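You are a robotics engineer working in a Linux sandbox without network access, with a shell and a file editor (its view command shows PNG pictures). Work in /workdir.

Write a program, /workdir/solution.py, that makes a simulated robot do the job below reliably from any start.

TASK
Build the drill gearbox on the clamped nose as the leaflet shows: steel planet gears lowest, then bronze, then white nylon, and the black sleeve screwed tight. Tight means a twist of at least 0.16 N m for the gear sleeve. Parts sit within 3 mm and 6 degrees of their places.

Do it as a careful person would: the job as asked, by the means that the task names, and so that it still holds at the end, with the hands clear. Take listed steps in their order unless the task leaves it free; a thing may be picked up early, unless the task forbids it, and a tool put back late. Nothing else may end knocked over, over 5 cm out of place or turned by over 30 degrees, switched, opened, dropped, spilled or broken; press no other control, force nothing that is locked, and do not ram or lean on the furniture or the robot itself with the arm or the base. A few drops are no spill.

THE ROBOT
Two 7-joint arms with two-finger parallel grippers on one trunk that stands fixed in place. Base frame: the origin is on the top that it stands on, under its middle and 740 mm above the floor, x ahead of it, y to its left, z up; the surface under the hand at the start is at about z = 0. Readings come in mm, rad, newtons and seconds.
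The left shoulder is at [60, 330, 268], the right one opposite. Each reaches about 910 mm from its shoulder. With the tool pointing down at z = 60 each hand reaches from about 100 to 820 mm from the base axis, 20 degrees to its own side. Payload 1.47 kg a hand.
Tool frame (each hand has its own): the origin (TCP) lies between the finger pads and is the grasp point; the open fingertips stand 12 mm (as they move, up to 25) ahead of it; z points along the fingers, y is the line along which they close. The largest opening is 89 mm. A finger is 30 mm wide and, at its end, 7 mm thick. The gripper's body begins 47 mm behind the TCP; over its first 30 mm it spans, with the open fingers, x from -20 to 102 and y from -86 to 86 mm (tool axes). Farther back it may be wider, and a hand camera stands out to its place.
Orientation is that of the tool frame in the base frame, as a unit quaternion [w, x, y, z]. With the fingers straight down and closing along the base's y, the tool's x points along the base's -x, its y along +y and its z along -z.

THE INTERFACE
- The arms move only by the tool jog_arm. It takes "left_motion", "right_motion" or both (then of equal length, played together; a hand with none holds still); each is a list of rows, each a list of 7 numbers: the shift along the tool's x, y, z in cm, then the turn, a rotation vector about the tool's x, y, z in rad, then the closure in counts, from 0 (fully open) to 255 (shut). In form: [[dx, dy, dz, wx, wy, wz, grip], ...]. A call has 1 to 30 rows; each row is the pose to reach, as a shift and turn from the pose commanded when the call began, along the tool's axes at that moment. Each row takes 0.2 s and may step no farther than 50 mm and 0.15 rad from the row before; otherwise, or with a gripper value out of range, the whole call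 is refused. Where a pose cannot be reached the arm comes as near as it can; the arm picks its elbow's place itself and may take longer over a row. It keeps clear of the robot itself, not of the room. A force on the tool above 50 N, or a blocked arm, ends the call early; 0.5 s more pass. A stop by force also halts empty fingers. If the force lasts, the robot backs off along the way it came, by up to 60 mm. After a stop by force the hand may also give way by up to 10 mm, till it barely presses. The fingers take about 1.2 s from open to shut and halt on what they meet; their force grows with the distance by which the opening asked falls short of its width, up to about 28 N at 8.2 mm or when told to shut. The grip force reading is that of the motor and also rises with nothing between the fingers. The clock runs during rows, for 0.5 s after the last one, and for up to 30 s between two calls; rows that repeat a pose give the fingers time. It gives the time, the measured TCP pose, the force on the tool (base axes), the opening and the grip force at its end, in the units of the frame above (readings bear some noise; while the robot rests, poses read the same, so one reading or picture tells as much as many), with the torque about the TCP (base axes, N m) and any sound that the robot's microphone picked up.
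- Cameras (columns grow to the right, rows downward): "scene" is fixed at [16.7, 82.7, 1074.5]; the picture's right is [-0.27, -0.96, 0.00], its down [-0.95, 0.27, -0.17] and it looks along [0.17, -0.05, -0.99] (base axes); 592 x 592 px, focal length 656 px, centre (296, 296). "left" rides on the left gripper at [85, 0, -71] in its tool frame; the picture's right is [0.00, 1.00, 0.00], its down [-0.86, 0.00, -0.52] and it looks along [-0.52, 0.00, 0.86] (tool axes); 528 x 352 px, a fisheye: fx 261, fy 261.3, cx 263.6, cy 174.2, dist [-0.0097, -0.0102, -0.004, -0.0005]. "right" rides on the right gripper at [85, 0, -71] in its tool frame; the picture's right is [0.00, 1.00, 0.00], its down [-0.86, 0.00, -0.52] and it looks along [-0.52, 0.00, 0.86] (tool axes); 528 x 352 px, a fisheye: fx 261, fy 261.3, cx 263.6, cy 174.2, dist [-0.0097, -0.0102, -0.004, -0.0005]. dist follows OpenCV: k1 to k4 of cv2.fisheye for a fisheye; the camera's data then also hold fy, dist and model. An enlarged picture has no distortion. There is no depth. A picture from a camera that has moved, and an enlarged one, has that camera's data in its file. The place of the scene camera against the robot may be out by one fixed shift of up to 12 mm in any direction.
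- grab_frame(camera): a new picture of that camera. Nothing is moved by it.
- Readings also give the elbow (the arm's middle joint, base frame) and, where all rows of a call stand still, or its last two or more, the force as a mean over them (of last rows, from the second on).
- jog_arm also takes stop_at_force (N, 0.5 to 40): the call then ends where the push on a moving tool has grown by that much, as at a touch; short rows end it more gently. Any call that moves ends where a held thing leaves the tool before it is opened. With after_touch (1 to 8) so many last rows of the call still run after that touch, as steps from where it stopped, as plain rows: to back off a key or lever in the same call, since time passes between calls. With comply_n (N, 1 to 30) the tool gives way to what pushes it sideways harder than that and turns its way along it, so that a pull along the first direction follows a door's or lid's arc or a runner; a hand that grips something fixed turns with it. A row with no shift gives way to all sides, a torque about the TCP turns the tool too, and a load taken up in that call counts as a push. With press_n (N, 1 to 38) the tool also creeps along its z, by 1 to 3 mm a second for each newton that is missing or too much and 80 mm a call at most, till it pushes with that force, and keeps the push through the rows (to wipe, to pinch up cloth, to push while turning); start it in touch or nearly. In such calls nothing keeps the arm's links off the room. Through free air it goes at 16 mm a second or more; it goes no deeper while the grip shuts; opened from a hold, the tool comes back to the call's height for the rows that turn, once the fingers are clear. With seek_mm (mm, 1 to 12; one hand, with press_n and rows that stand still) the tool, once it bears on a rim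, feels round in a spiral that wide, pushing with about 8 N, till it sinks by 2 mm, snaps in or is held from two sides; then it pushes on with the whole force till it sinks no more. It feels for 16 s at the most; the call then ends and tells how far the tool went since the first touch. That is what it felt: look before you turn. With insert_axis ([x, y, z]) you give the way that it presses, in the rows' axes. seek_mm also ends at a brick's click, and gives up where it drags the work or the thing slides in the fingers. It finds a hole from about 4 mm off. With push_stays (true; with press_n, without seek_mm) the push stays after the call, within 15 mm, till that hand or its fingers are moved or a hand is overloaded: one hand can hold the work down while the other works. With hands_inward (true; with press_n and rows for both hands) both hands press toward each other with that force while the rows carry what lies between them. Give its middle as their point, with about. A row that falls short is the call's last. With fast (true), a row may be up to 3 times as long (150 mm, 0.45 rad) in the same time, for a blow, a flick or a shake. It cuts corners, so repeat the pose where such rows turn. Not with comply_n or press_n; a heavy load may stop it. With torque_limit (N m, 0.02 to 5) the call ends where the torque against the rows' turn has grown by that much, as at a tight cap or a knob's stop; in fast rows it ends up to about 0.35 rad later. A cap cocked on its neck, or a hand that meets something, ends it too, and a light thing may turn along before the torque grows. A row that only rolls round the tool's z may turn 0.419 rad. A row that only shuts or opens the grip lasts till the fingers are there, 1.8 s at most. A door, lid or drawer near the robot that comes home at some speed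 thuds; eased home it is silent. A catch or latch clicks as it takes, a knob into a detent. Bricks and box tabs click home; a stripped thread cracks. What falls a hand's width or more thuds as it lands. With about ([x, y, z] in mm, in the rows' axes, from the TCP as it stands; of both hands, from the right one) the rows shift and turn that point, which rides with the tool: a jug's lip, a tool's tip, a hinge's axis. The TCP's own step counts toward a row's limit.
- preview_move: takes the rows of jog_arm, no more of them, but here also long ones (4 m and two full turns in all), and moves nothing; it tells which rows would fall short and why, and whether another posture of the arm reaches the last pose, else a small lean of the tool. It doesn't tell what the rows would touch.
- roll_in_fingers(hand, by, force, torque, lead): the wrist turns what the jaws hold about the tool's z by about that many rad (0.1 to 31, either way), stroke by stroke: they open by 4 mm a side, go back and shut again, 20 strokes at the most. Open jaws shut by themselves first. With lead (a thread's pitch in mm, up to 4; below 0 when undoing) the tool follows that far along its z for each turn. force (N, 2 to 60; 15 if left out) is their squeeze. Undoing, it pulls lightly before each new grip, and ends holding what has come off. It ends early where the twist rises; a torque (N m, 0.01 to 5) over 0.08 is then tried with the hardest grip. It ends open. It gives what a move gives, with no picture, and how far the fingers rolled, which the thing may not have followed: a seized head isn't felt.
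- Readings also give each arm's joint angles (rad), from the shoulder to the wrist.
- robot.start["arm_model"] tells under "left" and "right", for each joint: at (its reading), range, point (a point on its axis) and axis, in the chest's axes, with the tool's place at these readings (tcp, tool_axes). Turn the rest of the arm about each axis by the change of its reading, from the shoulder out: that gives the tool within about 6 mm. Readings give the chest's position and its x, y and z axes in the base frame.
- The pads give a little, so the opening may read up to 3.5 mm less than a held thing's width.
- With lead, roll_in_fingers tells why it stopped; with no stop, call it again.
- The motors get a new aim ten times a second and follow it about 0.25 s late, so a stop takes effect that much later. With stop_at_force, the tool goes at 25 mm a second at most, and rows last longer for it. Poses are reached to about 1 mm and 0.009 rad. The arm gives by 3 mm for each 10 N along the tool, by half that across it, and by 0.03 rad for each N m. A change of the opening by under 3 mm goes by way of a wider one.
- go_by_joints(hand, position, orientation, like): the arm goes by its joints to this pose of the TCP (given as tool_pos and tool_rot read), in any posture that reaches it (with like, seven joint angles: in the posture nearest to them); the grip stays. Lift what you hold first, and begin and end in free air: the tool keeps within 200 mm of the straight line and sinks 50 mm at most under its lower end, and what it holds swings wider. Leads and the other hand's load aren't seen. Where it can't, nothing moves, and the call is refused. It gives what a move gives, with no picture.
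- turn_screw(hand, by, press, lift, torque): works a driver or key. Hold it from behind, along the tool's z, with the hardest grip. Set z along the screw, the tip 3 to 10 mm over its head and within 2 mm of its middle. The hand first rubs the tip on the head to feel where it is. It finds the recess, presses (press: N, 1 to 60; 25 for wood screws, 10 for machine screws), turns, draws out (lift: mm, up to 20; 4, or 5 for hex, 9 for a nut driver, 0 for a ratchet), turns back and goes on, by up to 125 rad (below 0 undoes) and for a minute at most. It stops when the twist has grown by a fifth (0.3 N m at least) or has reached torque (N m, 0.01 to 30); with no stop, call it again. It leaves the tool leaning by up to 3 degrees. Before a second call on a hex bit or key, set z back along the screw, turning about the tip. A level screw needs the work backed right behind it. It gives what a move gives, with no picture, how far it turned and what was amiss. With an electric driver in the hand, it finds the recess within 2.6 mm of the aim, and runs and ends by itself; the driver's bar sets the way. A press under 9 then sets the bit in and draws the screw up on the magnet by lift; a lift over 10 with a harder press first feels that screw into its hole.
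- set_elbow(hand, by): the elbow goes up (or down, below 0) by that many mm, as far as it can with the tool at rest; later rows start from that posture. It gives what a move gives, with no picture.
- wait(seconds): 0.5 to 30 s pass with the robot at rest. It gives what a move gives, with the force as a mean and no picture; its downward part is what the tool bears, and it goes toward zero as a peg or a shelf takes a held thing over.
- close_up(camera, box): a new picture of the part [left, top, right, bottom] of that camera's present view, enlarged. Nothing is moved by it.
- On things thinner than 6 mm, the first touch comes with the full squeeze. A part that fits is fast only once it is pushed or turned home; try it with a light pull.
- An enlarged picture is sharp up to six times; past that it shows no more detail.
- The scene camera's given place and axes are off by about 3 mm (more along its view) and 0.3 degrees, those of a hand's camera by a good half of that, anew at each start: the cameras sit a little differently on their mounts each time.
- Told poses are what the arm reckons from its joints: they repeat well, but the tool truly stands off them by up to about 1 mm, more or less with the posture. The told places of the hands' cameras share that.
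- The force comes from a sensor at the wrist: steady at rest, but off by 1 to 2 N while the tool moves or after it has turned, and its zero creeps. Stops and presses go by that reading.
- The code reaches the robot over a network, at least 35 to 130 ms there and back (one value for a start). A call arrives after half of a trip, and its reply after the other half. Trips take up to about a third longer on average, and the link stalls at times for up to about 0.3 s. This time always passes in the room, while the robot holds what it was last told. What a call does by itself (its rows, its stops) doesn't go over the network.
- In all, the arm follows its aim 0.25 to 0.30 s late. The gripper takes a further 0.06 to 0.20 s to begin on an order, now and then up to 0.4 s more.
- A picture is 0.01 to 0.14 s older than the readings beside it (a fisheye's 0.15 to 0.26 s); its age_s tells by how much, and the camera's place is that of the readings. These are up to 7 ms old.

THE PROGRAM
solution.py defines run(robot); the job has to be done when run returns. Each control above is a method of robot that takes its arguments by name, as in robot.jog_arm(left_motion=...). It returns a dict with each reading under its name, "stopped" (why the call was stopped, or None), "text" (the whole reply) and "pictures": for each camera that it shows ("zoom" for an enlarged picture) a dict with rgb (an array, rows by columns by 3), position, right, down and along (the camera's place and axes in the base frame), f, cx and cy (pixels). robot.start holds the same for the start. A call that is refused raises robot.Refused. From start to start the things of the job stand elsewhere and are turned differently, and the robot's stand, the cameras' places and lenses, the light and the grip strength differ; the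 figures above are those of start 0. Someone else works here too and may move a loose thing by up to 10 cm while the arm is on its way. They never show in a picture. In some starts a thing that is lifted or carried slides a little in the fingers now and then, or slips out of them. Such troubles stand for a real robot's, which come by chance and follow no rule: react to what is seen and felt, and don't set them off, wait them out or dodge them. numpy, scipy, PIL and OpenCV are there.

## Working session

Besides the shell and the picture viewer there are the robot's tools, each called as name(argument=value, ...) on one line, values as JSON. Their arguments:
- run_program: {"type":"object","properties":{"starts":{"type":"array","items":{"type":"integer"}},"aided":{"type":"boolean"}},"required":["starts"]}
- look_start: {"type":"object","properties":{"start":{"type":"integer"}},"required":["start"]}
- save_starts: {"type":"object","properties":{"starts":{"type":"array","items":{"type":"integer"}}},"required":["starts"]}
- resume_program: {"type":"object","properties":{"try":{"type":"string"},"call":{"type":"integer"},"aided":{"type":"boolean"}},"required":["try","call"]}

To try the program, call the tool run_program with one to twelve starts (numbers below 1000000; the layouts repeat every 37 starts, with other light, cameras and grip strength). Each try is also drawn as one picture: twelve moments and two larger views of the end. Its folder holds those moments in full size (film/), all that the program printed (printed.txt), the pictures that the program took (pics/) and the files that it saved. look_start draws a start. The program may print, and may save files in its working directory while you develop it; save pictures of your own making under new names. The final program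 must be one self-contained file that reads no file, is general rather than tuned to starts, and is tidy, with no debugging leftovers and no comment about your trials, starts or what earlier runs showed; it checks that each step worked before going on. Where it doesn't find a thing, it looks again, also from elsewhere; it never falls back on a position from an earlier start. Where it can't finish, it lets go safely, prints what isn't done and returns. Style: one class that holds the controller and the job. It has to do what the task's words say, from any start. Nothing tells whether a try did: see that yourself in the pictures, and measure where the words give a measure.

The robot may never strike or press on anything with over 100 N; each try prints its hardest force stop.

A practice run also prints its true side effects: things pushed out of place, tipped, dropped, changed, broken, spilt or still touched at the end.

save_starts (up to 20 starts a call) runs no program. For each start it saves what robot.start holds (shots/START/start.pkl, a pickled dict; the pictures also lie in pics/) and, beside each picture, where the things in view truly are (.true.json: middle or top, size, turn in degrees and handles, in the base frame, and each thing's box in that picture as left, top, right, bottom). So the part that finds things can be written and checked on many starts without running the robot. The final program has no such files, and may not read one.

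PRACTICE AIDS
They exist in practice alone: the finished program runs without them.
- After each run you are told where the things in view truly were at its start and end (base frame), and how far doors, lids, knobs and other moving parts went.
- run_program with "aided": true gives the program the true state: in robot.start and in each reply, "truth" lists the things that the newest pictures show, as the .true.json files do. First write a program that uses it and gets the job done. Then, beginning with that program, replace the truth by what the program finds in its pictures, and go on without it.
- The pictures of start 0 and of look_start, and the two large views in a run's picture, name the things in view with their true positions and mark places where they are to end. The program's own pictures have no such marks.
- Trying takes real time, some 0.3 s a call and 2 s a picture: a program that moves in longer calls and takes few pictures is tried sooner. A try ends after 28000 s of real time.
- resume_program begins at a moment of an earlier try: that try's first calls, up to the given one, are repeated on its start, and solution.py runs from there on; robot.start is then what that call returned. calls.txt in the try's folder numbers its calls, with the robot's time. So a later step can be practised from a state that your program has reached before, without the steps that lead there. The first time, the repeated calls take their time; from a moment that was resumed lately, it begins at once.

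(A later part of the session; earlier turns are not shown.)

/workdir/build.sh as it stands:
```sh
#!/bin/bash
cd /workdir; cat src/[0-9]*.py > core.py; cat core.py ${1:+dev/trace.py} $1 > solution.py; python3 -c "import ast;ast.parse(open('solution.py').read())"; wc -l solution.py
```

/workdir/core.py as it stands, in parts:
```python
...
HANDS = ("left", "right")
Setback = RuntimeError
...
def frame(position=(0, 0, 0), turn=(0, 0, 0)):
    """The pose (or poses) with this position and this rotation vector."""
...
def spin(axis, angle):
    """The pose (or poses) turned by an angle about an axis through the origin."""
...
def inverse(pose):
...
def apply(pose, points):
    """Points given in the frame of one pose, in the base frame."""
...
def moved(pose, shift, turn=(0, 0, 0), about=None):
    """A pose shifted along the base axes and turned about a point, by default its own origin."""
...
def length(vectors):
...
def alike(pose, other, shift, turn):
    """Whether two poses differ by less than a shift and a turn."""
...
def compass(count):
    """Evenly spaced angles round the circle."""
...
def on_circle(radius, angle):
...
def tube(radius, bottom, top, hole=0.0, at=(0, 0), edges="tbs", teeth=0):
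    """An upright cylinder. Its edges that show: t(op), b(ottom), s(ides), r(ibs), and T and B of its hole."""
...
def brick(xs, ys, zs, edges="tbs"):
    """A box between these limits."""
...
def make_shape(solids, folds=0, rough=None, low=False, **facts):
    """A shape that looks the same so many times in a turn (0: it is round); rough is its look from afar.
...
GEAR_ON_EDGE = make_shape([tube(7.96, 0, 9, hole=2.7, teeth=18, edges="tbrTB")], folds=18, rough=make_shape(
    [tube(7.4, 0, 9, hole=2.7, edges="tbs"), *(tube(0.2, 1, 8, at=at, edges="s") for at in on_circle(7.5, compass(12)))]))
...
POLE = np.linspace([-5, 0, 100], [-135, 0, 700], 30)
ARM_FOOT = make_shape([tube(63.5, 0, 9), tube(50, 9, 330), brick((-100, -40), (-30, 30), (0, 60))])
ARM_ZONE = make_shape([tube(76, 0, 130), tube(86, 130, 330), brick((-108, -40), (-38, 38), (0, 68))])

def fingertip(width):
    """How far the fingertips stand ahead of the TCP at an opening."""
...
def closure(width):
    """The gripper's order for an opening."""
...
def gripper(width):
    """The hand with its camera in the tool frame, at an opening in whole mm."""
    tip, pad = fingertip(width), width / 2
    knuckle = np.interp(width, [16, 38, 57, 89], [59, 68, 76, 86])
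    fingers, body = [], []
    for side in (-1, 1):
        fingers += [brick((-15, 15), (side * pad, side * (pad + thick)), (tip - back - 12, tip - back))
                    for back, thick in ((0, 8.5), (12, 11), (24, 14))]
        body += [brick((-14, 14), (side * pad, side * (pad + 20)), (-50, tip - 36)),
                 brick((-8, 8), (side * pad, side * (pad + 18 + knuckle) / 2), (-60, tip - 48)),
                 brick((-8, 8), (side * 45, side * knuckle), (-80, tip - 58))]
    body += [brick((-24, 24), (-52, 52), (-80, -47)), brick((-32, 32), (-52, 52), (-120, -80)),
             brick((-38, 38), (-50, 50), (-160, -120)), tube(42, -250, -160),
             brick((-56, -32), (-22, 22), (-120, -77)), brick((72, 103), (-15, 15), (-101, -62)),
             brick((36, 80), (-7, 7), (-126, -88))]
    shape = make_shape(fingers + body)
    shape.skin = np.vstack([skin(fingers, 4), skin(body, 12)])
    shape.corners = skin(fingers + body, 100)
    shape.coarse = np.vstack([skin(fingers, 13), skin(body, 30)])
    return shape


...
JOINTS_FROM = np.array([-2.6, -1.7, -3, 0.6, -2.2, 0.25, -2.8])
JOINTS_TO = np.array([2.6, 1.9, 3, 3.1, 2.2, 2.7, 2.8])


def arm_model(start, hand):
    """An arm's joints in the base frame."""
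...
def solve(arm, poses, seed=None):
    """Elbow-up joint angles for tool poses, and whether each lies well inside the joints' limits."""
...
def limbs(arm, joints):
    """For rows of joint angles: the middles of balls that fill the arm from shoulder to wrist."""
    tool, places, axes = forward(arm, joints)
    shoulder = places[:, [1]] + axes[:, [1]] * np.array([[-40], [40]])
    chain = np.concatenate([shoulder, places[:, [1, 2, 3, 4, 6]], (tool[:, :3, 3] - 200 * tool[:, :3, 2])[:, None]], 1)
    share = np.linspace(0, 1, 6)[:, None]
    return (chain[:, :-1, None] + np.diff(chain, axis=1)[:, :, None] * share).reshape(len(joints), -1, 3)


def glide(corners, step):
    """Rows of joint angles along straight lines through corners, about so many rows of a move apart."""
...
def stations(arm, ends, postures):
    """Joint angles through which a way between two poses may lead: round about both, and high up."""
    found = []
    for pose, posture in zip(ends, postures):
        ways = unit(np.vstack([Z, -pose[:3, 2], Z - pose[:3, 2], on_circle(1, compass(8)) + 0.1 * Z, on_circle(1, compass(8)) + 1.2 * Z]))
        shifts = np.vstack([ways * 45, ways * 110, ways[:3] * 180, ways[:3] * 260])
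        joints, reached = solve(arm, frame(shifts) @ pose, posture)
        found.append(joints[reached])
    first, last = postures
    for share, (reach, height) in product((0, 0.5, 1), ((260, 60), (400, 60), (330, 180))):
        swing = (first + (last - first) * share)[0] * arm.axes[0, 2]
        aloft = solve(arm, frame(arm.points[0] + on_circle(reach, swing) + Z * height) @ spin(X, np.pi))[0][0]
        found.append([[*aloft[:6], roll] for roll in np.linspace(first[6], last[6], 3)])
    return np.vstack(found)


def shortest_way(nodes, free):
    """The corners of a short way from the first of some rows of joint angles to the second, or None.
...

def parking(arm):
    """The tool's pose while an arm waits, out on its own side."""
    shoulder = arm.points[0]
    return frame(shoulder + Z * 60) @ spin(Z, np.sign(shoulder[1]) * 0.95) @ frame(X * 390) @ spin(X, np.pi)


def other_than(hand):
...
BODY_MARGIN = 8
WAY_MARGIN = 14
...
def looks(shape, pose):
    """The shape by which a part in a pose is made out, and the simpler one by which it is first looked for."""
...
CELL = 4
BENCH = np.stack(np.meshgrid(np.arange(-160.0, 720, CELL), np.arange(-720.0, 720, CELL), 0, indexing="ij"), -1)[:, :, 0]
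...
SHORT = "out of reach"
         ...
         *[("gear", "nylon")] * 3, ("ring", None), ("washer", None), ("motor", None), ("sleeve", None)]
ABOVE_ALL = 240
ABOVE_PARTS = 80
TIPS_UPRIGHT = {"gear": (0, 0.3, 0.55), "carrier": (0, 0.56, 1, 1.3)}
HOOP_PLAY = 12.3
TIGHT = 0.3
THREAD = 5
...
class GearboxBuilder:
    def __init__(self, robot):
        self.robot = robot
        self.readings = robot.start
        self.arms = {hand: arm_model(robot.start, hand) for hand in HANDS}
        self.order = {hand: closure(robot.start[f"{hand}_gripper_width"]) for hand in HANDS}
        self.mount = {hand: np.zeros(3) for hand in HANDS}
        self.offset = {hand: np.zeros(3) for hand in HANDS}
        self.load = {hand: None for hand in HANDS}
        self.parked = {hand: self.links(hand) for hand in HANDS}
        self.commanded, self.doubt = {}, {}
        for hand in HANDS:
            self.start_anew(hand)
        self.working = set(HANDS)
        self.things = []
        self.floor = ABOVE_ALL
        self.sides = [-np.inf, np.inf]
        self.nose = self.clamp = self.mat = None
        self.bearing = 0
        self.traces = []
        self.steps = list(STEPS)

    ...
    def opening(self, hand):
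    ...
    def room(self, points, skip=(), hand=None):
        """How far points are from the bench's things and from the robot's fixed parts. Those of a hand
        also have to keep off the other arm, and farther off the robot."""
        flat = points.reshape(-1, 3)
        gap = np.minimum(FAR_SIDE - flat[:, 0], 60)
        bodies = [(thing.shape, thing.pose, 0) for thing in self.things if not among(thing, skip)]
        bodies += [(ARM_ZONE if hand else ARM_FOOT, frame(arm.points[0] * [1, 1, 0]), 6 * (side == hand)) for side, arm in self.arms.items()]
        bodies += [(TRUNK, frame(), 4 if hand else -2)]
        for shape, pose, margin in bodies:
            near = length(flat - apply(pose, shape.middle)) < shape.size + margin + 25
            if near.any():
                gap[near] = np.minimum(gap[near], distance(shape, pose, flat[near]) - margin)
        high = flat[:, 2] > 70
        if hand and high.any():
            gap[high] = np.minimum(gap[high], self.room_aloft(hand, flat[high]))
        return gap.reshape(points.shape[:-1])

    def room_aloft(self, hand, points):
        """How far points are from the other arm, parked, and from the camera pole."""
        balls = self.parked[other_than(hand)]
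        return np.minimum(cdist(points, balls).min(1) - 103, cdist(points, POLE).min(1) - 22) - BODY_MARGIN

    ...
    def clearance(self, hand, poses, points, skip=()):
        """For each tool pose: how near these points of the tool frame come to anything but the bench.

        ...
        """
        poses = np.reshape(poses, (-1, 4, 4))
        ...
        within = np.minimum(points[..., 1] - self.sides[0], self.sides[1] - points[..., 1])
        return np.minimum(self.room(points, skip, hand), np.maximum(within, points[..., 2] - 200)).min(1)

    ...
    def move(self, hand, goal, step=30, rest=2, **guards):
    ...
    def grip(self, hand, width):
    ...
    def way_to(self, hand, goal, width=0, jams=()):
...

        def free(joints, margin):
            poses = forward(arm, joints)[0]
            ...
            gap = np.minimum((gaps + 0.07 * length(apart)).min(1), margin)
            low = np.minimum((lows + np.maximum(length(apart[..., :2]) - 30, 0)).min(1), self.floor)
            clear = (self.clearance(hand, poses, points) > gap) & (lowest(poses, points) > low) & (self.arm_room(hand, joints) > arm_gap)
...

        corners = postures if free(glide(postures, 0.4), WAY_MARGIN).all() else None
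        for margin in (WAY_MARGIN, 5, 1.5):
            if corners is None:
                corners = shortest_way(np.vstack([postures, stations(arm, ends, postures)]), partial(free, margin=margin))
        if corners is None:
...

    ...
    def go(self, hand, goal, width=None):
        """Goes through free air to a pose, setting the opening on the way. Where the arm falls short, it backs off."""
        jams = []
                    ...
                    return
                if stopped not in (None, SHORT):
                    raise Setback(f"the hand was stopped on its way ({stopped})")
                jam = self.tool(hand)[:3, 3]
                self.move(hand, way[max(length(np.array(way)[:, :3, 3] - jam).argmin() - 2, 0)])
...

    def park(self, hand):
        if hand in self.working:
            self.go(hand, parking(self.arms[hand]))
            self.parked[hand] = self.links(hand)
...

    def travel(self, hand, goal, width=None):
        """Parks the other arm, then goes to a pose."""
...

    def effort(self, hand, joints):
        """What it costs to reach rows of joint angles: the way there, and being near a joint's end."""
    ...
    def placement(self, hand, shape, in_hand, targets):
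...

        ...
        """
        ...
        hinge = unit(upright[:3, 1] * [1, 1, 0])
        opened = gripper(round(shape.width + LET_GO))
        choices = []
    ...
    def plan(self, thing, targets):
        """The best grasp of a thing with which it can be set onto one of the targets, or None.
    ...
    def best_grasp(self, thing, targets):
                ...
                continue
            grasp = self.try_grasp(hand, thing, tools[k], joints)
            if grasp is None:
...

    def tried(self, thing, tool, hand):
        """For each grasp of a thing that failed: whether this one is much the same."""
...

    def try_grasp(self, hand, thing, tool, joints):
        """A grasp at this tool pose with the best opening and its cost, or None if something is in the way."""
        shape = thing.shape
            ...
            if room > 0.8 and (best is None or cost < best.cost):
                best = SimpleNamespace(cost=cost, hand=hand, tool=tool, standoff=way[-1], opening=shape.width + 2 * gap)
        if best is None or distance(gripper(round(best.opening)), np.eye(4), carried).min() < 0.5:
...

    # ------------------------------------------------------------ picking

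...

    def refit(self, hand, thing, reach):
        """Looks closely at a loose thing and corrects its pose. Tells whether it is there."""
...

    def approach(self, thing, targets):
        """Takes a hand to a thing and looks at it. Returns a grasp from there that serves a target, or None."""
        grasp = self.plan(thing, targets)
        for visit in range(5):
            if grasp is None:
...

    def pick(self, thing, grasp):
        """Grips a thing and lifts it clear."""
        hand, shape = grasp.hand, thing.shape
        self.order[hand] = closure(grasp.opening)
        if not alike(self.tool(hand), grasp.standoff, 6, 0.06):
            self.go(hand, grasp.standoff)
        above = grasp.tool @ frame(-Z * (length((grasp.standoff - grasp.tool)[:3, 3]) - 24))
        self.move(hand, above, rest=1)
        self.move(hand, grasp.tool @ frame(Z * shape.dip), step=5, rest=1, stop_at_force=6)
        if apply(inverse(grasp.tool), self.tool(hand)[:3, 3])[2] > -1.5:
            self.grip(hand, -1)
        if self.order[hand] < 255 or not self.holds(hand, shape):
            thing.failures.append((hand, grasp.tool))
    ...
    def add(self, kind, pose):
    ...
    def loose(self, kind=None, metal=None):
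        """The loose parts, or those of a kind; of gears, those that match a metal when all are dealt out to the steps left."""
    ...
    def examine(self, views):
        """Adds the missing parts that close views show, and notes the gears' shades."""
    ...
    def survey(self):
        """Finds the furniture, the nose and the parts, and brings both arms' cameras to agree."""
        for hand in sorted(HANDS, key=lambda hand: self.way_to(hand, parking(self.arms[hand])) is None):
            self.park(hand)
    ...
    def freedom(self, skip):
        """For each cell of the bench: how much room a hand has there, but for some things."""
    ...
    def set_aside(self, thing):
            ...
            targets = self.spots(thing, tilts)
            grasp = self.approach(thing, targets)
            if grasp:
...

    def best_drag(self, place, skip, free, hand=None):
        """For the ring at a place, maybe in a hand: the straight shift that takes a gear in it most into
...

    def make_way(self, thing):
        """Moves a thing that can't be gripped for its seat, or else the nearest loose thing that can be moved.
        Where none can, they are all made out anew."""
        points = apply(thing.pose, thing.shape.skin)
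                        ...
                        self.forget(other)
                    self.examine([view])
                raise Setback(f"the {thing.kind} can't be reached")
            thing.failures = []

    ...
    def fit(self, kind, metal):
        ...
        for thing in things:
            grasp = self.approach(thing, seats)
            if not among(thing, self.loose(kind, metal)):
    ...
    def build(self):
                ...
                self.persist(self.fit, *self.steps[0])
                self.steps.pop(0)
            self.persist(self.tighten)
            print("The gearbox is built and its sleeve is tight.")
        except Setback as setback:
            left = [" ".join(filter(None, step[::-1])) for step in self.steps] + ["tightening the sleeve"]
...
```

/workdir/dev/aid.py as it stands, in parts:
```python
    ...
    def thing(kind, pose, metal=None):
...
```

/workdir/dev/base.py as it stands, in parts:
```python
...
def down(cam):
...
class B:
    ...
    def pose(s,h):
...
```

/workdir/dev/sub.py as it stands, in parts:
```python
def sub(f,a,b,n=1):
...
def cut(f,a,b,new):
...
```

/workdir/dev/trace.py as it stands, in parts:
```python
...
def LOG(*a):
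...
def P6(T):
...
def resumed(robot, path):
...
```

View /tmp/o.png

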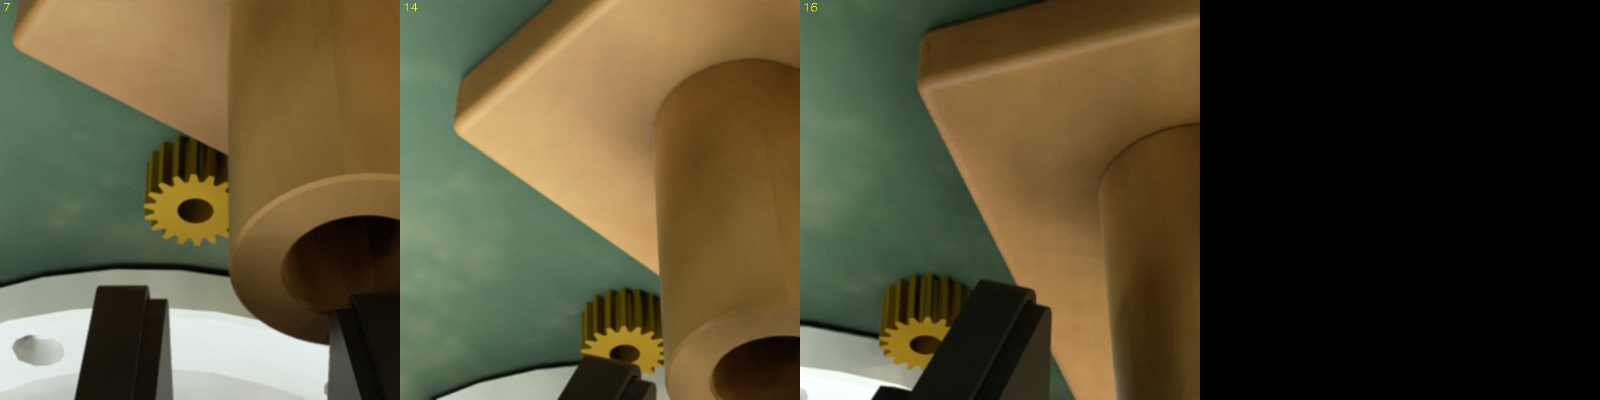

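```bash
cd /workdir && cat > dev/p1.py <<'E'


def run(robot):
    b = resumed(robot, '044_start20/s07'); h = 'left'
    g = [t for t in b.loose('gear') if t.pose[1, 3] > 30][0]
    def tool(at, deg, lam, u, floor=0.3):
        l = np.radians(lam)
        return frame([*at[:2], (15 - u) * np.sin(l) + floor]) @ spin(Z, np.radians(deg)) @ spin(Y, l) @ spin(X, np.pi) @ frame([-u, 0, -25.3])
    def nip(deg, lam, u, shift, lift):
        b.travel(h, tool(g.pose[:3, 3], deg, lam, u) @ frame(-Z * 45), 20); b.refit(h, g, 9)
        T = tool(g.pose[:3, 3], deg, lam, u)
        b.move(h, T @ frame(-Z * 15), rest=1)
        s = b.move(h, T @ frame(Z * 3), step=3, rest=1, stop_at_force=4)
        LOG('PROBE down', (inverse(T) @ b.tool(h))[:3, 3], (s or '')[:30], 'overlap %.1f' % (9 - (15 - u) * np.sin(np.radians(lam))))
        b.grip(h, -1); w = [b.opening(h)]
        low = b.commanded[h]
        b.move(h, moved(low, Z * 1 + shift), step=6, stop_at_force=8); w += [b.opening(h)]
        if lift:
            b.move(h, moved(low, Z * lift + shift), step=15); w += [b.opening(h)]
            b.move(h, moved(low, Z * 1 + shift), step=15); w += [b.opening(h)]
        b.grip(h, 20); b.move(h, b.commanded[h] @ frame(-Z * 45), rest=3)
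        was = g.pose; g.pose = moved(g.pose, shift); ok = b.refit(h, g, 14)
        LOG('PROBE widths', w, ok, P6(g.pose))
        if not ok: g.pose = was
    for lam, u in ((15, -4), (15, -8.5), (20, -5), (20, -8), (20, -9.5), (20, -11), (23, -9)):
        nip(90, lam, u, Y * 10, 30)
E
./build.sh dev/p1.py
```

```text
2012 solution.py
```

resume_program(try="044_start20", call=295)

```text
start 20: the program ran to its end; ended at 577 s after 87 calls; force stops 0; side effects: none; picture: runs/049_start20/film.png
truly, at the start (base frame, mm): output spindle middle [139.0, -197.0, 27.0], turned -111.0 degrees; steel planet gear middle [108.0, -171.0, 5.0], turned 108.0 degrees; steel planet gear middle [301.0, -129.0, 5.0], turned -160.0 degrees; steel planet gear middle [332.0, 105.0, 5.0], turned -174.0 degrees; planet carrier middle [375.0, -182.0, 11.0], turned 159.0 degrees; bronze planet gear middle [230.0, 188.0, 5.0], turned 167.0 degrees; bronze planet gear middle [94.0, -15.0, 5.0], turned 25.0 degrees; bronze planet gear middle [130.0, -281.0, 5.0], turned 96.0 degrees; planet carrier middle [349.0, -364.0, 11.0], turned 166.0 degrees; nylon planet gear middle [328.0, -80.0, 5.0], turned -8.0 degrees; nylon planet gear middle [160.0, -59.0, 5.0], turned -49.0 degrees; nylon planet gear middle [354.0, 44.0, 5.0], turned -113.0 degrees; ring gear middle [257.0, -14.0, 22.0], turned -119.0 degrees; thrust washer middle [266.0, -243.0, 27.0], turned 94.0 degrees; drill motor middle [442.0, -253.0, 21.0], turned 102.0 degrees; gear sleeve middle [133.0, 128.0, 29.0], turned -64.0 degrees
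truly, at the end (base frame, mm): output spindle middle [220.0, -120.0, 49.0], turned -89.0 degrees; steel planet gear middle [208.0, -114.0, 71.0], turned 11.0 degrees; planet carrier middle [220.0, -121.0, 78.0], turned 137.0 degrees; bronze planet gear middle [210.0, -111.0, 84.0], turned 75.0 degrees; bronze planet gear middle [217.0, -133.0, 84.0], turned 108.0 degrees; planet carrier middle [349.0, -364.0, 11.0], turned 166.0 degrees; nylon planet gear middle [328.0, -80.0, 5.0], turned -8.0 degrees; nylon planet gear middle [160.0, -59.0, 5.0], turned -49.0 degrees; nylon planet gear middle [363.0, 37.0, 5.0], turned -108.0 degrees; ring gear middle [257.0, -14.0, 22.0], turned -119.0 degrees; thrust washer middle [266.0, -243.0, 27.0], turned 94.0 degrees; drill motor middle [442.0, -253.0, 21.0], turned 102.0 degrees; gear sleeve middle [133.0, 128.0, 29.0], turned -64.0 degrees; gearbox leaflet middle [547.0, 2.0, 133.0], turned -91.0 degrees; thumb nut middle [200.0, -624.0, 139.0], turned -90.0 degrees; thumb nut middle [200.0, -696.0, 139.0], turned -90.0 degrees
```

```bash
cd /workdir && ./build.sh dev/full.py; grep "PROBE\|ERR\|out of reach" runs/049_start20/log.txt | cut -c1-270; tail -3 runs/049_start20/printed.txt
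```

```text
1986 solution.py
PROBE down [-0.43  0.8   0.45] stopped in row 8 (left hand):  overlap 4.1
PROBE widths [14.1, 14.1, 14.1, 14.1] True [354.5 53.8 0.0|tilt 0.1 yaw 12]
PROBE down [-0.34  0.36  0.32] stopped in row 8 (left hand):  overlap 2.9
PROBE widths [0.0, 0.0, 0.0, 0.0] True [359.8 52.4 0.0|tilt 0.1 yaw 25]
PROBE down [0.22 0.16 0.25] stopped in row 7 (left hand):  overlap 2.2
PROBE widths [0.0, 0.0, 0.0, 0.0] True [362.2 51.3 0.0|tilt 0.1 yaw 24]
PROBE down [-0.16 -0.01  0.17] stopped in row 7 (left hand):  overlap 1.1
PROBE widths [0.0, 0.0, 0.0, 0.0] True [362.7 48.8 0.0|tilt 0.1 yaw 41]
PROBE down [-0.16  0.74  0.17] stopped in row 8 (left hand):  overlap 0.6
PROBE widths [0.0, 0.0, 0.0, 0.0] False [362.6 58.7 0.0|tilt 0.1 yaw 41]
PROBE down [-0.28  0.22  0.32] stopped in row 7 (left hand):  overlap 0.1
PROBE widths [0.0, 0.0, 0.0, 0.0] True [363.3 39.0 0.0|tilt 0.1 yaw 57]
PROBE down [-0.17  0.3   0.35] stopped in row 7 (left hand):  overlap -0.4
PROBE widths [0.0, 0.0, 0.0, 0.0] True [363.8 35.9 0.0|tilt 0.1 yaw 59]
```

```bash
cd /workdir && python3 - <<'E'
s=open('dev/p1.py').read()
s=s.replace("def nip(deg, lam, u, shift, lift):","def nip(deg, lam, u, shift, lift, ask):").replace("b.grip(h, -1); w = [b.opening(h)]","b.grip(h, ask); b.move(h, b.commanded[h]); w = [ask, b.opening(h), b.readings[h + '_finger_force']]")
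s=s.replace("""    for lam, u in ((15, -4), (15, -8.5), (20, -5), (20, -8), (20, -9.5), (20, -11), (23, -9)):
        nip(90, lam, u, Y * 10, 30)""","""    for lam, u, ask in ((15, -8.5, 13), (15, -8.5, 12), (15, -8.5, 10.5), (20, -5, 13), (20, -5, 12), (20, -7, 12.5), (20, -8.5, 12.5), (15, -6.5, 11), (10, -10, 12), (10, -12, 12)):
        nip(90, lam, u, Y * 10, 0, ask)""")
open('dev/p1.py','w').write(s)
E
./build.sh dev/p1.py
```

```text
2012 solution.py
```

resume_program(try="044_start20", call=295)

```text
start 20: the program ran to its end; ended at 600 s after 113 calls; force stops 0; side effects: none; picture: runs/050_start20/film.png
truly, at the start (base frame, mm): output spindle middle [139.0, -197.0, 27.0], turned -111.0 degrees; steel planet gear middle [108.0, -171.0, 5.0], turned 108.0 degrees; steel planet gear middle [301.0, -129.0, 5.0], turned -160.0 degrees; steel planet gear middle [332.0, 105.0, 5.0], turned -174.0 degrees; planet carrier middle [375.0, -182.0, 11.0], turned 159.0 degrees; bronze planet gear middle [230.0, 188.0, 5.0], turned 167.0 degrees; bronze planet gear middle [94.0, -15.0, 5.0], turned 25.0 degrees; bronze planet gear middle [130.0, -281.0, 5.0], turned 96.0 degrees; planet carrier middle [349.0, -364.0, 11.0], turned 166.0 degrees; nylon planet gear middle [328.0, -80.0, 5.0], turned -8.0 degrees; nylon planet gear middle [160.0, -59.0, 5.0], turned -49.0 degrees; nylon planet gear middle [354.0, 44.0, 5.0], turned -113.0 degrees; ring gear middle [257.0, -14.0, 22.0], turned -119.0 degrees; thrust washer middle [266.0, -243.0, 27.0], turned 94.0 degrees; drill motor middle [442.0, -253.0, 21.0], turned 102.0 degrees; gear sleeve middle [133.0, 128.0, 29.0], turned -64.0 degrees
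truly, at the end (base frame, mm): output spindle middle [220.0, -120.0, 49.0], turned -89.0 degrees; steel planet gear middle [208.0, -114.0, 71.0], turned 11.0 degrees; planet carrier middle [220.0, -121.0, 78.0], turned 137.0 degrees; bronze planet gear middle [210.0, -111.0, 84.0], turned 75.0 degrees; bronze planet gear middle [217.0, -133.0, 84.0], turned 108.0 degrees; planet carrier middle [349.0, -364.0, 11.0], turned 166.0 degrees; nylon planet gear middle [328.0, -80.0, 5.0], turned -8.0 degrees; nylon planet gear middle [160.0, -59.0, 5.0], turned -49.0 degrees; nylon planet gear middle [368.0, 112.0, 5.0], turned -91.0 degrees; ring gear middle [257.0, -14.0, 22.0], turned -119.0 degrees; thrust washer middle [266.0, -243.0, 27.0], turned 94.0 degrees; drill motor middle [442.0, -253.0, 21.0], turned 102.0 degrees; gear sleeve middle [133.0, 128.0, 29.0], turned -64.0 degrees; thumb nut middle [200.0, -624.0, 139.0], turned -90.0 degrees; thumb nut middle [200.0, -696.0, 139.0], turned -90.0 degrees; gearbox leaflet middle [547.0, 2.0, 133.0], turned -91.0 degrees
```

```bash
cd /workdir && ./build.sh dev/full.py; grep "PROBE\|ERR\|out of reach" runs/050_start20/log.txt | cut -c1-270; tail -3 runs/050_start20/printed.txt
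```

```text
1986 solution.py
PROBE down [-0.06 -0.23  0.04] stopped in row 8 (left hand):  overlap 2.9
PROBE widths [13, 14.1, 0.9, 14.1] True [354.1 53.0 0.0|tilt 0.1 yaw 13]
PROBE down [-0.2  -1.03  0.28] stopped in row 8 (left hand):  overlap 2.9
PROBE widths [12, 12.7, 0.2, 12.7] True [366.4 50.9 0.0|tilt 0.1 yaw 22]
PROBE down [-0.01  0.27  0.33] stopped in row 8 (left hand):  overlap 2.9
PROBE widths [10.5, 13.7, 7.0, 13.7] True [365.9 61.6 0.0|tilt 0.1 yaw 20]
PROBE down [-0.38  0.43  0.36] stopped in row 7 (left hand):  overlap 2.2
PROBE widths [13, 13.1, 0.5, 13.1] True [366.6 71.1 0.0|tilt 0.1 yaw 19]
PROBE down [-0.14 -0.26  0.16] stopped in row 7 (left hand):  overlap 2.2
PROBE widths [12, 13.1, 2.3, 13.1] True [366.6 80.2 0.1|tilt 0.2 yaw 19]
PROBE down [ 0.15  0.53 -0.05] stopped in row 7 (left hand):  overlap 1.5
PROBE widths [12.5, 13.1, 0.1, 13.1] True [367.1 81.7 0.0|tilt 0.1 yaw 19]
PROBE down [0.24 0.51 0.02] stopped in row 8 (left hand):  overlap 1.0
PROBE widths [12.5, 13.1, 0.2, 13.1] True [367.0 81.5 0.0|tilt 0.1 yaw 19]
PROBE down [0.27 0.5  0.26] stopped in row 7 (left hand):  overlap 3.4
PROBE widths [11, 13.7, 4.4, 13.7] True [367.5 92.1 0.0|tilt 0.1 yaw 36]
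PROBE down [-0.52  0.67  0.32] stopped in row 7 (left hand):  overlap 4.7
PROBE widths [12, 13.1, 2.5, 13.1] True [368.0 102.2 0.0|tilt 0.0 yaw 38]
PROBE down [-0.19  0.78  0.36] stopped in row 8 (left hand):  overlap 4.3
PROBE widths [12, 13.1, 2.8, 13.1] True [368.3 111.6 0.0|tilt 0.1 yaw 36]
```

```bash
cd /workdir && cp -r src dev/src_1000 && cat dev/sub.py && cat > dev/ed.py <<'E'
from sub import *
sub(2,'''ARM_ZONE = make_shape([tube(76, 0, 130), tube(86, 130, 330), brick((-108, -40), (-38, 38), (0, 68))])''',
'''ARM_HULL = make_shape([tube(66, 0, 155, at=(18, 0)), tube(69.5, 0, 155, at=(-30, 0)), tube(56, 155, 330)])''')
sub(2,'brick((-56, -32), (-22, 22), (-120, -77))','brick((-46, -32), (-22, 22), (-120, -77))')
sub(3,'np.array([[-40], [40]])','np.array([[-86], [86]])')
sub(3,'''JOINTS_TO = np.array([2.6, 1.9, 3, 3.1, 2.2, 2.7, 2.8])
''','''JOINTS_TO = np.array([2.6, 1.9, 3, 3.1, 2.2, 2.7, 2.8])
LIMB_RADII = np.clip(44 + 25 * (np.arange(42) - 12), 44, 103)
SWINGS = [0.95, 1.6, 0.4]
''')
sub(3,'on_circle(1, compass(8)) + 0.1 * Z','on_circle(1, compass(8)) + 0.25 * Z')
sub(3,'''def parking(arm):
    """The tool's pose while an arm waits, out on its own side."""''','''def parking(arm, swing):
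    """The tool's pose while an arm waits, swung out to its own side by so much."""''')
sub(3,'np.sign(shoulder[1]) * 0.95','np.sign(shoulder[1]) * swing')
sub(5,'ABOVE_ALL = 240','ABOVE_ALL = 280')
sub(5,'HOOP_PLAY = 12.3\n','')
sub(6,'''        self.bearing = 0
''','''        self.bearing = 0
        self.swings = list(SWINGS)
''')
sub(6,'''        bodies += [(ARM_ZONE if hand else ARM_FOOT, frame(arm.points[0] * [1, 1, 0]), 6 * (side == hand)) for side, arm in self.arms.items()]
''','''        bodies += [(ARM_HULL, frame(arm.points[0] * [1, 1, 0]), 0 if hand else -3) for arm in self.arms.values()]
''')
sub(6,'''        balls = self.parked[other_than(hand)]
        return np.minimum(cdist(points, balls).min(1) - 103, cdist(points, POLE).min(1) - 22) - BODY_MARGIN''',
'''        to_arm = cdist(points, self.parked[other_than(hand)]) - LIMB_RADII
        return np.minimum(to_arm.min(1), cdist(points, POLE).min(1) - 22) - BODY_MARGIN''')
sub(6,'points[..., 2] - 200)','points[..., 2] - ABOVE_ALL)')
sub(6,'def free(joints, margin):','def free(joints, margin, climb):')
sub(6,'(lows + np.maximum(length(apart[..., :2]) - 30, 0))','(lows + climb * np.maximum(length(apart[..., :2]) - 30, 0))')
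sub(6,'''free(glide(postures, 0.4), WAY_MARGIN).all() else None
        for margin in (WAY_MARGIN, 5, 1.5):
            if corners is None:
                corners = shortest_way(np.vstack([postures, stations(arm, ends, postures)]), partial(free, margin=margin))''',
'''free(glide(postures, 0.4), WAY_MARGIN, 1).all() else None
        for margin, climb in ((WAY_MARGIN, 1), (5, 1), (5, 0.2), (1.5, 0.2)):
            if corners is None:
                nodes = np.vstack([postures, stations(arm, ends, postures)])
                corners = shortest_way(nodes, partial(free, margin=margin, climb=climb))''')
sub(6,'''                if stopped not in (None, SHORT):
                    raise Setback(f"the hand was stopped on its way ({stopped})")
''','')
sub(6,'Where the arm falls short, it backs off.','Where the arm is held up, it backs off.')
sub(6,'self.go(hand, parking(self.arms[hand]))','self.go(hand, parking(self.arms[hand], self.swings[0]))')
sub(6,'''    def travel(self, hand, goal, width=None):''','''    def park_anew(self, swings):
        """Parks both arms at the first of some swings; it decides where their shoulders stand out."""
        self.swings = swings
        for hand in sorted(HANDS, key=lambda hand: hand not in self.working):
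            self.working.add(hand)
            self.park(hand)

    def travel(self, hand, goal, width=None):''')
sub(8,'parking(self.arms[hand])) is None','parking(self.arms[hand], SWINGS[0])) is None')

sub(7,'grasp = self.try_grasp(hand, thing, tools[k], joints)','grasp = self.try_grasp(hand, thing, tools[k], joints, shape.width)')
cut(7,'    def tried(self','    def tried(self','''    def best_nip(self, gear):
        """The best grasp of a gear's top with the very tips of the fingers, or None. The tips lean, with their
        lower corners on the bench. A gear on its edge is taken by its faces."""
        width, top, headings = gear.shape.width, 9, compass(48)
        if looks(gear.shape, gear.pose)[0] is GEAR_ON_EDGE:
            width, top, headings = 9, 13, np.arctan2(-gear.pose[0, 2], gear.pose[1, 2]) + compass(2)
        heading, lean, side = (grid.ravel() for grid in np.meshgrid(headings, np.arange(-0.6, 0.61, 0.02), np.arange(-12, 12.1, 1)))
        level = 15 * np.abs(np.sin(lean)) - side * np.sin(lean)
        places = apply(gear.pose, gear.shape.middle) * [1, 1, 0] + np.outer(level, Z)
        tools = frame(places) @ spin(Z, heading) @ spin(Y, lean) @ spin(X, np.pi) @ frame(-np.outer(side, X) - Z * fingertip(width))
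        costs = np.maximum(level + 5 - top, 0) + 0.3 * np.maximum(np.abs(side) - 8, 0) + np.abs(lean)
        corners, choices = gripper(round(width + 5)).corners, []
        for hand in HANDS:
            order = np.flatnonzero(top - level > 2.2)
            for points in (corners[corners[:, 2] > 20], corners[::4], corners):
                order = order[self.clearance(hand, tools[order], points, [gear]) > 0.8]
            order = order[costs[order].argsort()[:300]]
            joints, reached = solve(self.arms[hand], tools[order])
            totals = costs[order] + self.effort(hand, joints)
            choices += [(totals[k], hand, order[k], joints[k]) for k in np.flatnonzero(reached)]
        best = None
        for bound, hand, k, joints in sorted(choices, key=lambda choice: choice[0]):
            if best and bound >= best.cost - 0.5:
                break
            grasp = not any(self.tried(gear, tools[k], hand)) and self.try_grasp(hand, gear, tools[k], joints, width)
            if grasp:
                grasp.cost += bound
                best = grasp if best is None or grasp.cost < best.cost else best
        return best

''')
s=open('/workdir/src/7_planner.py').read()
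a=s.index('    def try_grasp'); b=s.index('    # ------------------------------------------------------------ picking')
t=s[a:b].replace('shape.width','width').replace('tool, joints):','tool, joints, width):').replace('"""A grasp at this tool pose with','"""A grasp of some width at this tool pose with').replace('cost=cost, hand=hand, tool=tool, standoff=way[-1], opening=','cost=cost, hand=hand, tool=tool, standoff=way[-1], width=width, opening=')
open('/workdir/src/7_planner.py','w').write(s[:a]+t+s[b:])
sub(7,'''    def approach(self, thing, targets):
        """Takes a hand to a thing and looks at it. Returns a grasp from there that serves a target, or None."""
        grasp = self.plan(thing, targets)''','''    def approach(self, thing, plan):
        """Takes a hand to a thing and looks at it. Returns the grasp that a plan then gives, or None."""
        grasp = plan(thing)''')
sub(7,'''            grasp = self.plan(thing, targets)
            if grasp and looked''','''            grasp = plan(thing)
            if grasp and looked''')
sub(7,'''    def pick(self, thing, grasp):
        """Grips a thing and lifts it clear."""
        hand, shape = grasp.hand, thing.shape
        self.order[hand] = closure(grasp.opening)
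        if not alike(self.tool(hand), grasp.standoff, 6, 0.06):
            self.go(hand, grasp.standoff)
        above = grasp.tool @ frame(-Z * (length((grasp.standoff - grasp.tool)[:3, 3]) - 24))
        self.move(hand, above, rest=1)
        self.move(hand, grasp.tool @ frame(Z * shape.dip), step=5, rest=1, stop_at_force=6)
        if apply(inverse(grasp.tool), self.tool(hand)[:3, 3])[2] > -1.5:
            self.grip(hand, -1)
''','''    def descend(self, grasp, dip):
        """Takes the open fingers to a grasp, and by dip beyond it unless they touch down. Tells whether they got there."""
        hand = grasp.hand
        self.order[hand] = closure(grasp.opening)
        if not alike(self.tool(hand), grasp.standoff, 6, 0.06):
            self.go(hand, grasp.standoff)
        self.move(hand, grasp.tool @ frame(-Z * (length((grasp.standoff - grasp.tool)[:3, 3]) - 24)), rest=1)
        self.move(hand, grasp.tool @ frame(Z * dip), step=5, rest=1, stop_at_force=6)
        return apply(inverse(grasp.tool), self.tool(hand)[:3, 3])[2] > -1.5

    def pick(self, thing, grasp):
        """Grips a thing and lifts it clear."""
        hand, shape = grasp.hand, thing.shape
        if self.descend(grasp, shape.dip):
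            self.grip(hand, -1)
''')
sub(9,'grasp = self.approach(thing, targets)','grasp = self.approach(thing, partial(self.plan, targets=targets))')
sub(9,'grasp = self.approach(thing, seats)','grasp = self.approach(thing, partial(self.plan, targets=seats))')
cut(9,'    def best_drag(','    def make_way(','''    def best_drag(self, hand, gear):
        """The straight shift of a hand that takes the gear in its fingers most into the open."""
        shifts = on_circle(1, compass(36))[:, None] * np.arange(0, 73, 4)[:, None]
        tools, places = frame(shifts.reshape(-1, 3)) @ self.tool(hand), apply(gear.pose, gear.shape.middle) + shifts
        gaps = self.clearance(hand, tools, gripper(round(self.opening(hand))).skin, [gear]).reshape(shifts.shape[:2])
        gaps = np.minimum(gaps, self.room(places, [gear]) - 8)
        clear = (gaps > np.minimum(gaps[:, :1] + 0.1 * length(shifts), 2) - 0.3) & solve(self.arms[hand], tools)[1].reshape(gaps.shape)
        free = ndimage.map_coordinates(self.freedom([gear]), np.moveaxis((places - BENCH[0, 0])[..., :2] / CELL, -1, 0), order=1)
        merit = np.where(np.cumprod(clear, 1), np.minimum(free, 60) - 0.1 * length(shifts), -99)
        return shifts.reshape(-1, 3)[merit.argmax()]

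    def draw_out(self, gear):
        """Nips a gear that can't be gripped and draws it over the mat into the open. Tells whether that was tried.
        The squeeze is light, or the gear would pop out."""
        grasp = gear.kind == "gear" and apply(gear.pose, gear.shape.middle)[2] < 9 and self.approach(gear, self.best_nip)
        if not grasp:
            return False
        hand, shift = grasp.hand, 0 * Z
        if self.descend(grasp, 2):
            self.grip(hand, grasp.width - 2)
            start = self.tool(hand)
            self.move(hand, moved(self.commanded[hand], self.best_drag(hand, gear) + 0.7 * Z), step=6, stop_at_force=8)
            shift = (self.tool(hand) - start)[:3, 3] * [1, 1, 0]
            self.grip(hand, grasp.opening)
        self.move(hand, moved(grasp.standoff, shift), step=12, rest=3)
        before, gear.pose = gear.pose, moved(gear.pose, shift)
        if not self.refit(hand, gear, 9):
            gear.pose = before
        drawn = length((gear.pose - before)[:3, 3]) > 4
        gear.failures = [] if drawn else [*gear.failures, (hand, grasp.tool)]
        return True

''')
sub(9,'''        Where none can, they are all made out anew."""''','''        Where none can, they are all made out anew and the arms are parked otherwise."""''')
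sub(9,'''                    self.examine([view])
                raise Setback''','''                    self.examine([view])
                self.park_anew(self.swings[1:] + self.swings[:1])
                raise Setback''')
sub(9,'''                self.steps.pop(0)
''','''                self.steps.pop(0)
                if self.swings != SWINGS:
                    self.park_anew(SWINGS)
''')
sub(6,'self.swings = list(SWINGS)','self.swings = SWINGS')
E
./py ed.py && ./build.sh dev/full.py && python3 dev/names.py core.py; grep -n "def _planning" -A3 dev/trace.py
```

```text
def sub(f,a,b,n=1):
    f='/workdir/src/'+[x for x in __import__('os').listdir('/workdir/src') if x.startswith(str(f))][0] if isinstance(f,int) else f
    s=open(f).read(); assert a in s,(f,a); open(f,'w').write(s.replace(a,b,n))
def cut(f,a,b,new):
    f='/workdir/src/'+[x for x in __import__('os').listdir('/workdir/src') if x.startswith(str(f))][0] if isinstance(f,int) else f
    s=open(f).read(); i=s.index(a); j=s.index(b,i+1) if b else len(s); open(f,'w').write(s[:i]+new+s[j:])
50:def _planning(self, thing, targets, *a):
51-    t = _time.time(); g = _plan(self, thing, targets, *a)
52-    LOG('plan', thing.kind, P6(thing.pose), '%.1fs' % (_time.time() - t), g and (g.hand, 'cost %.2f' % g.cost, P6(g.tool @ spin(X, np.pi)), g.opening))
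53-    return gTraceback (most recent call last):
  File "/workdir/dev/ed.py", line 57, in <module>
    cut(7,'    def tried(self','    def tried(self','''    def best_nip(self, gear):
    ~~~^^^^^^^^^^^^^^^^^^^^^^^^^^^^^^^^^^^^^^^^^^^^^^^^^^^^^^^^^^^^^^^^^^^^^^^^^^^^^
            """The best grasp of a gear's top with the very tips of the fingers, or None. The tips lean, with their
            ^^^^^^^^^^^^^^^^^^^^^^^^^^^^^^^^^^^^^^^^^^^^^^^^^^^^^^^^^^^^^^^^^^^^^^^^^^^^^^^^^^^^^^^^^^^^^^^^^^^^^^^
    ...<27 lines>...
    
    
    ''')
    ^^^^
  File "/workdir/dev/sub.py", line 6, in cut
    s=open(f).read(); i=s.index(a); j=s.index(b,i+1) if b else len(s); open(f,'w').write(s[:i]+new+s[j:])
                                      ~~~~~~~^^^^^^^
ValueError: substring not found
```

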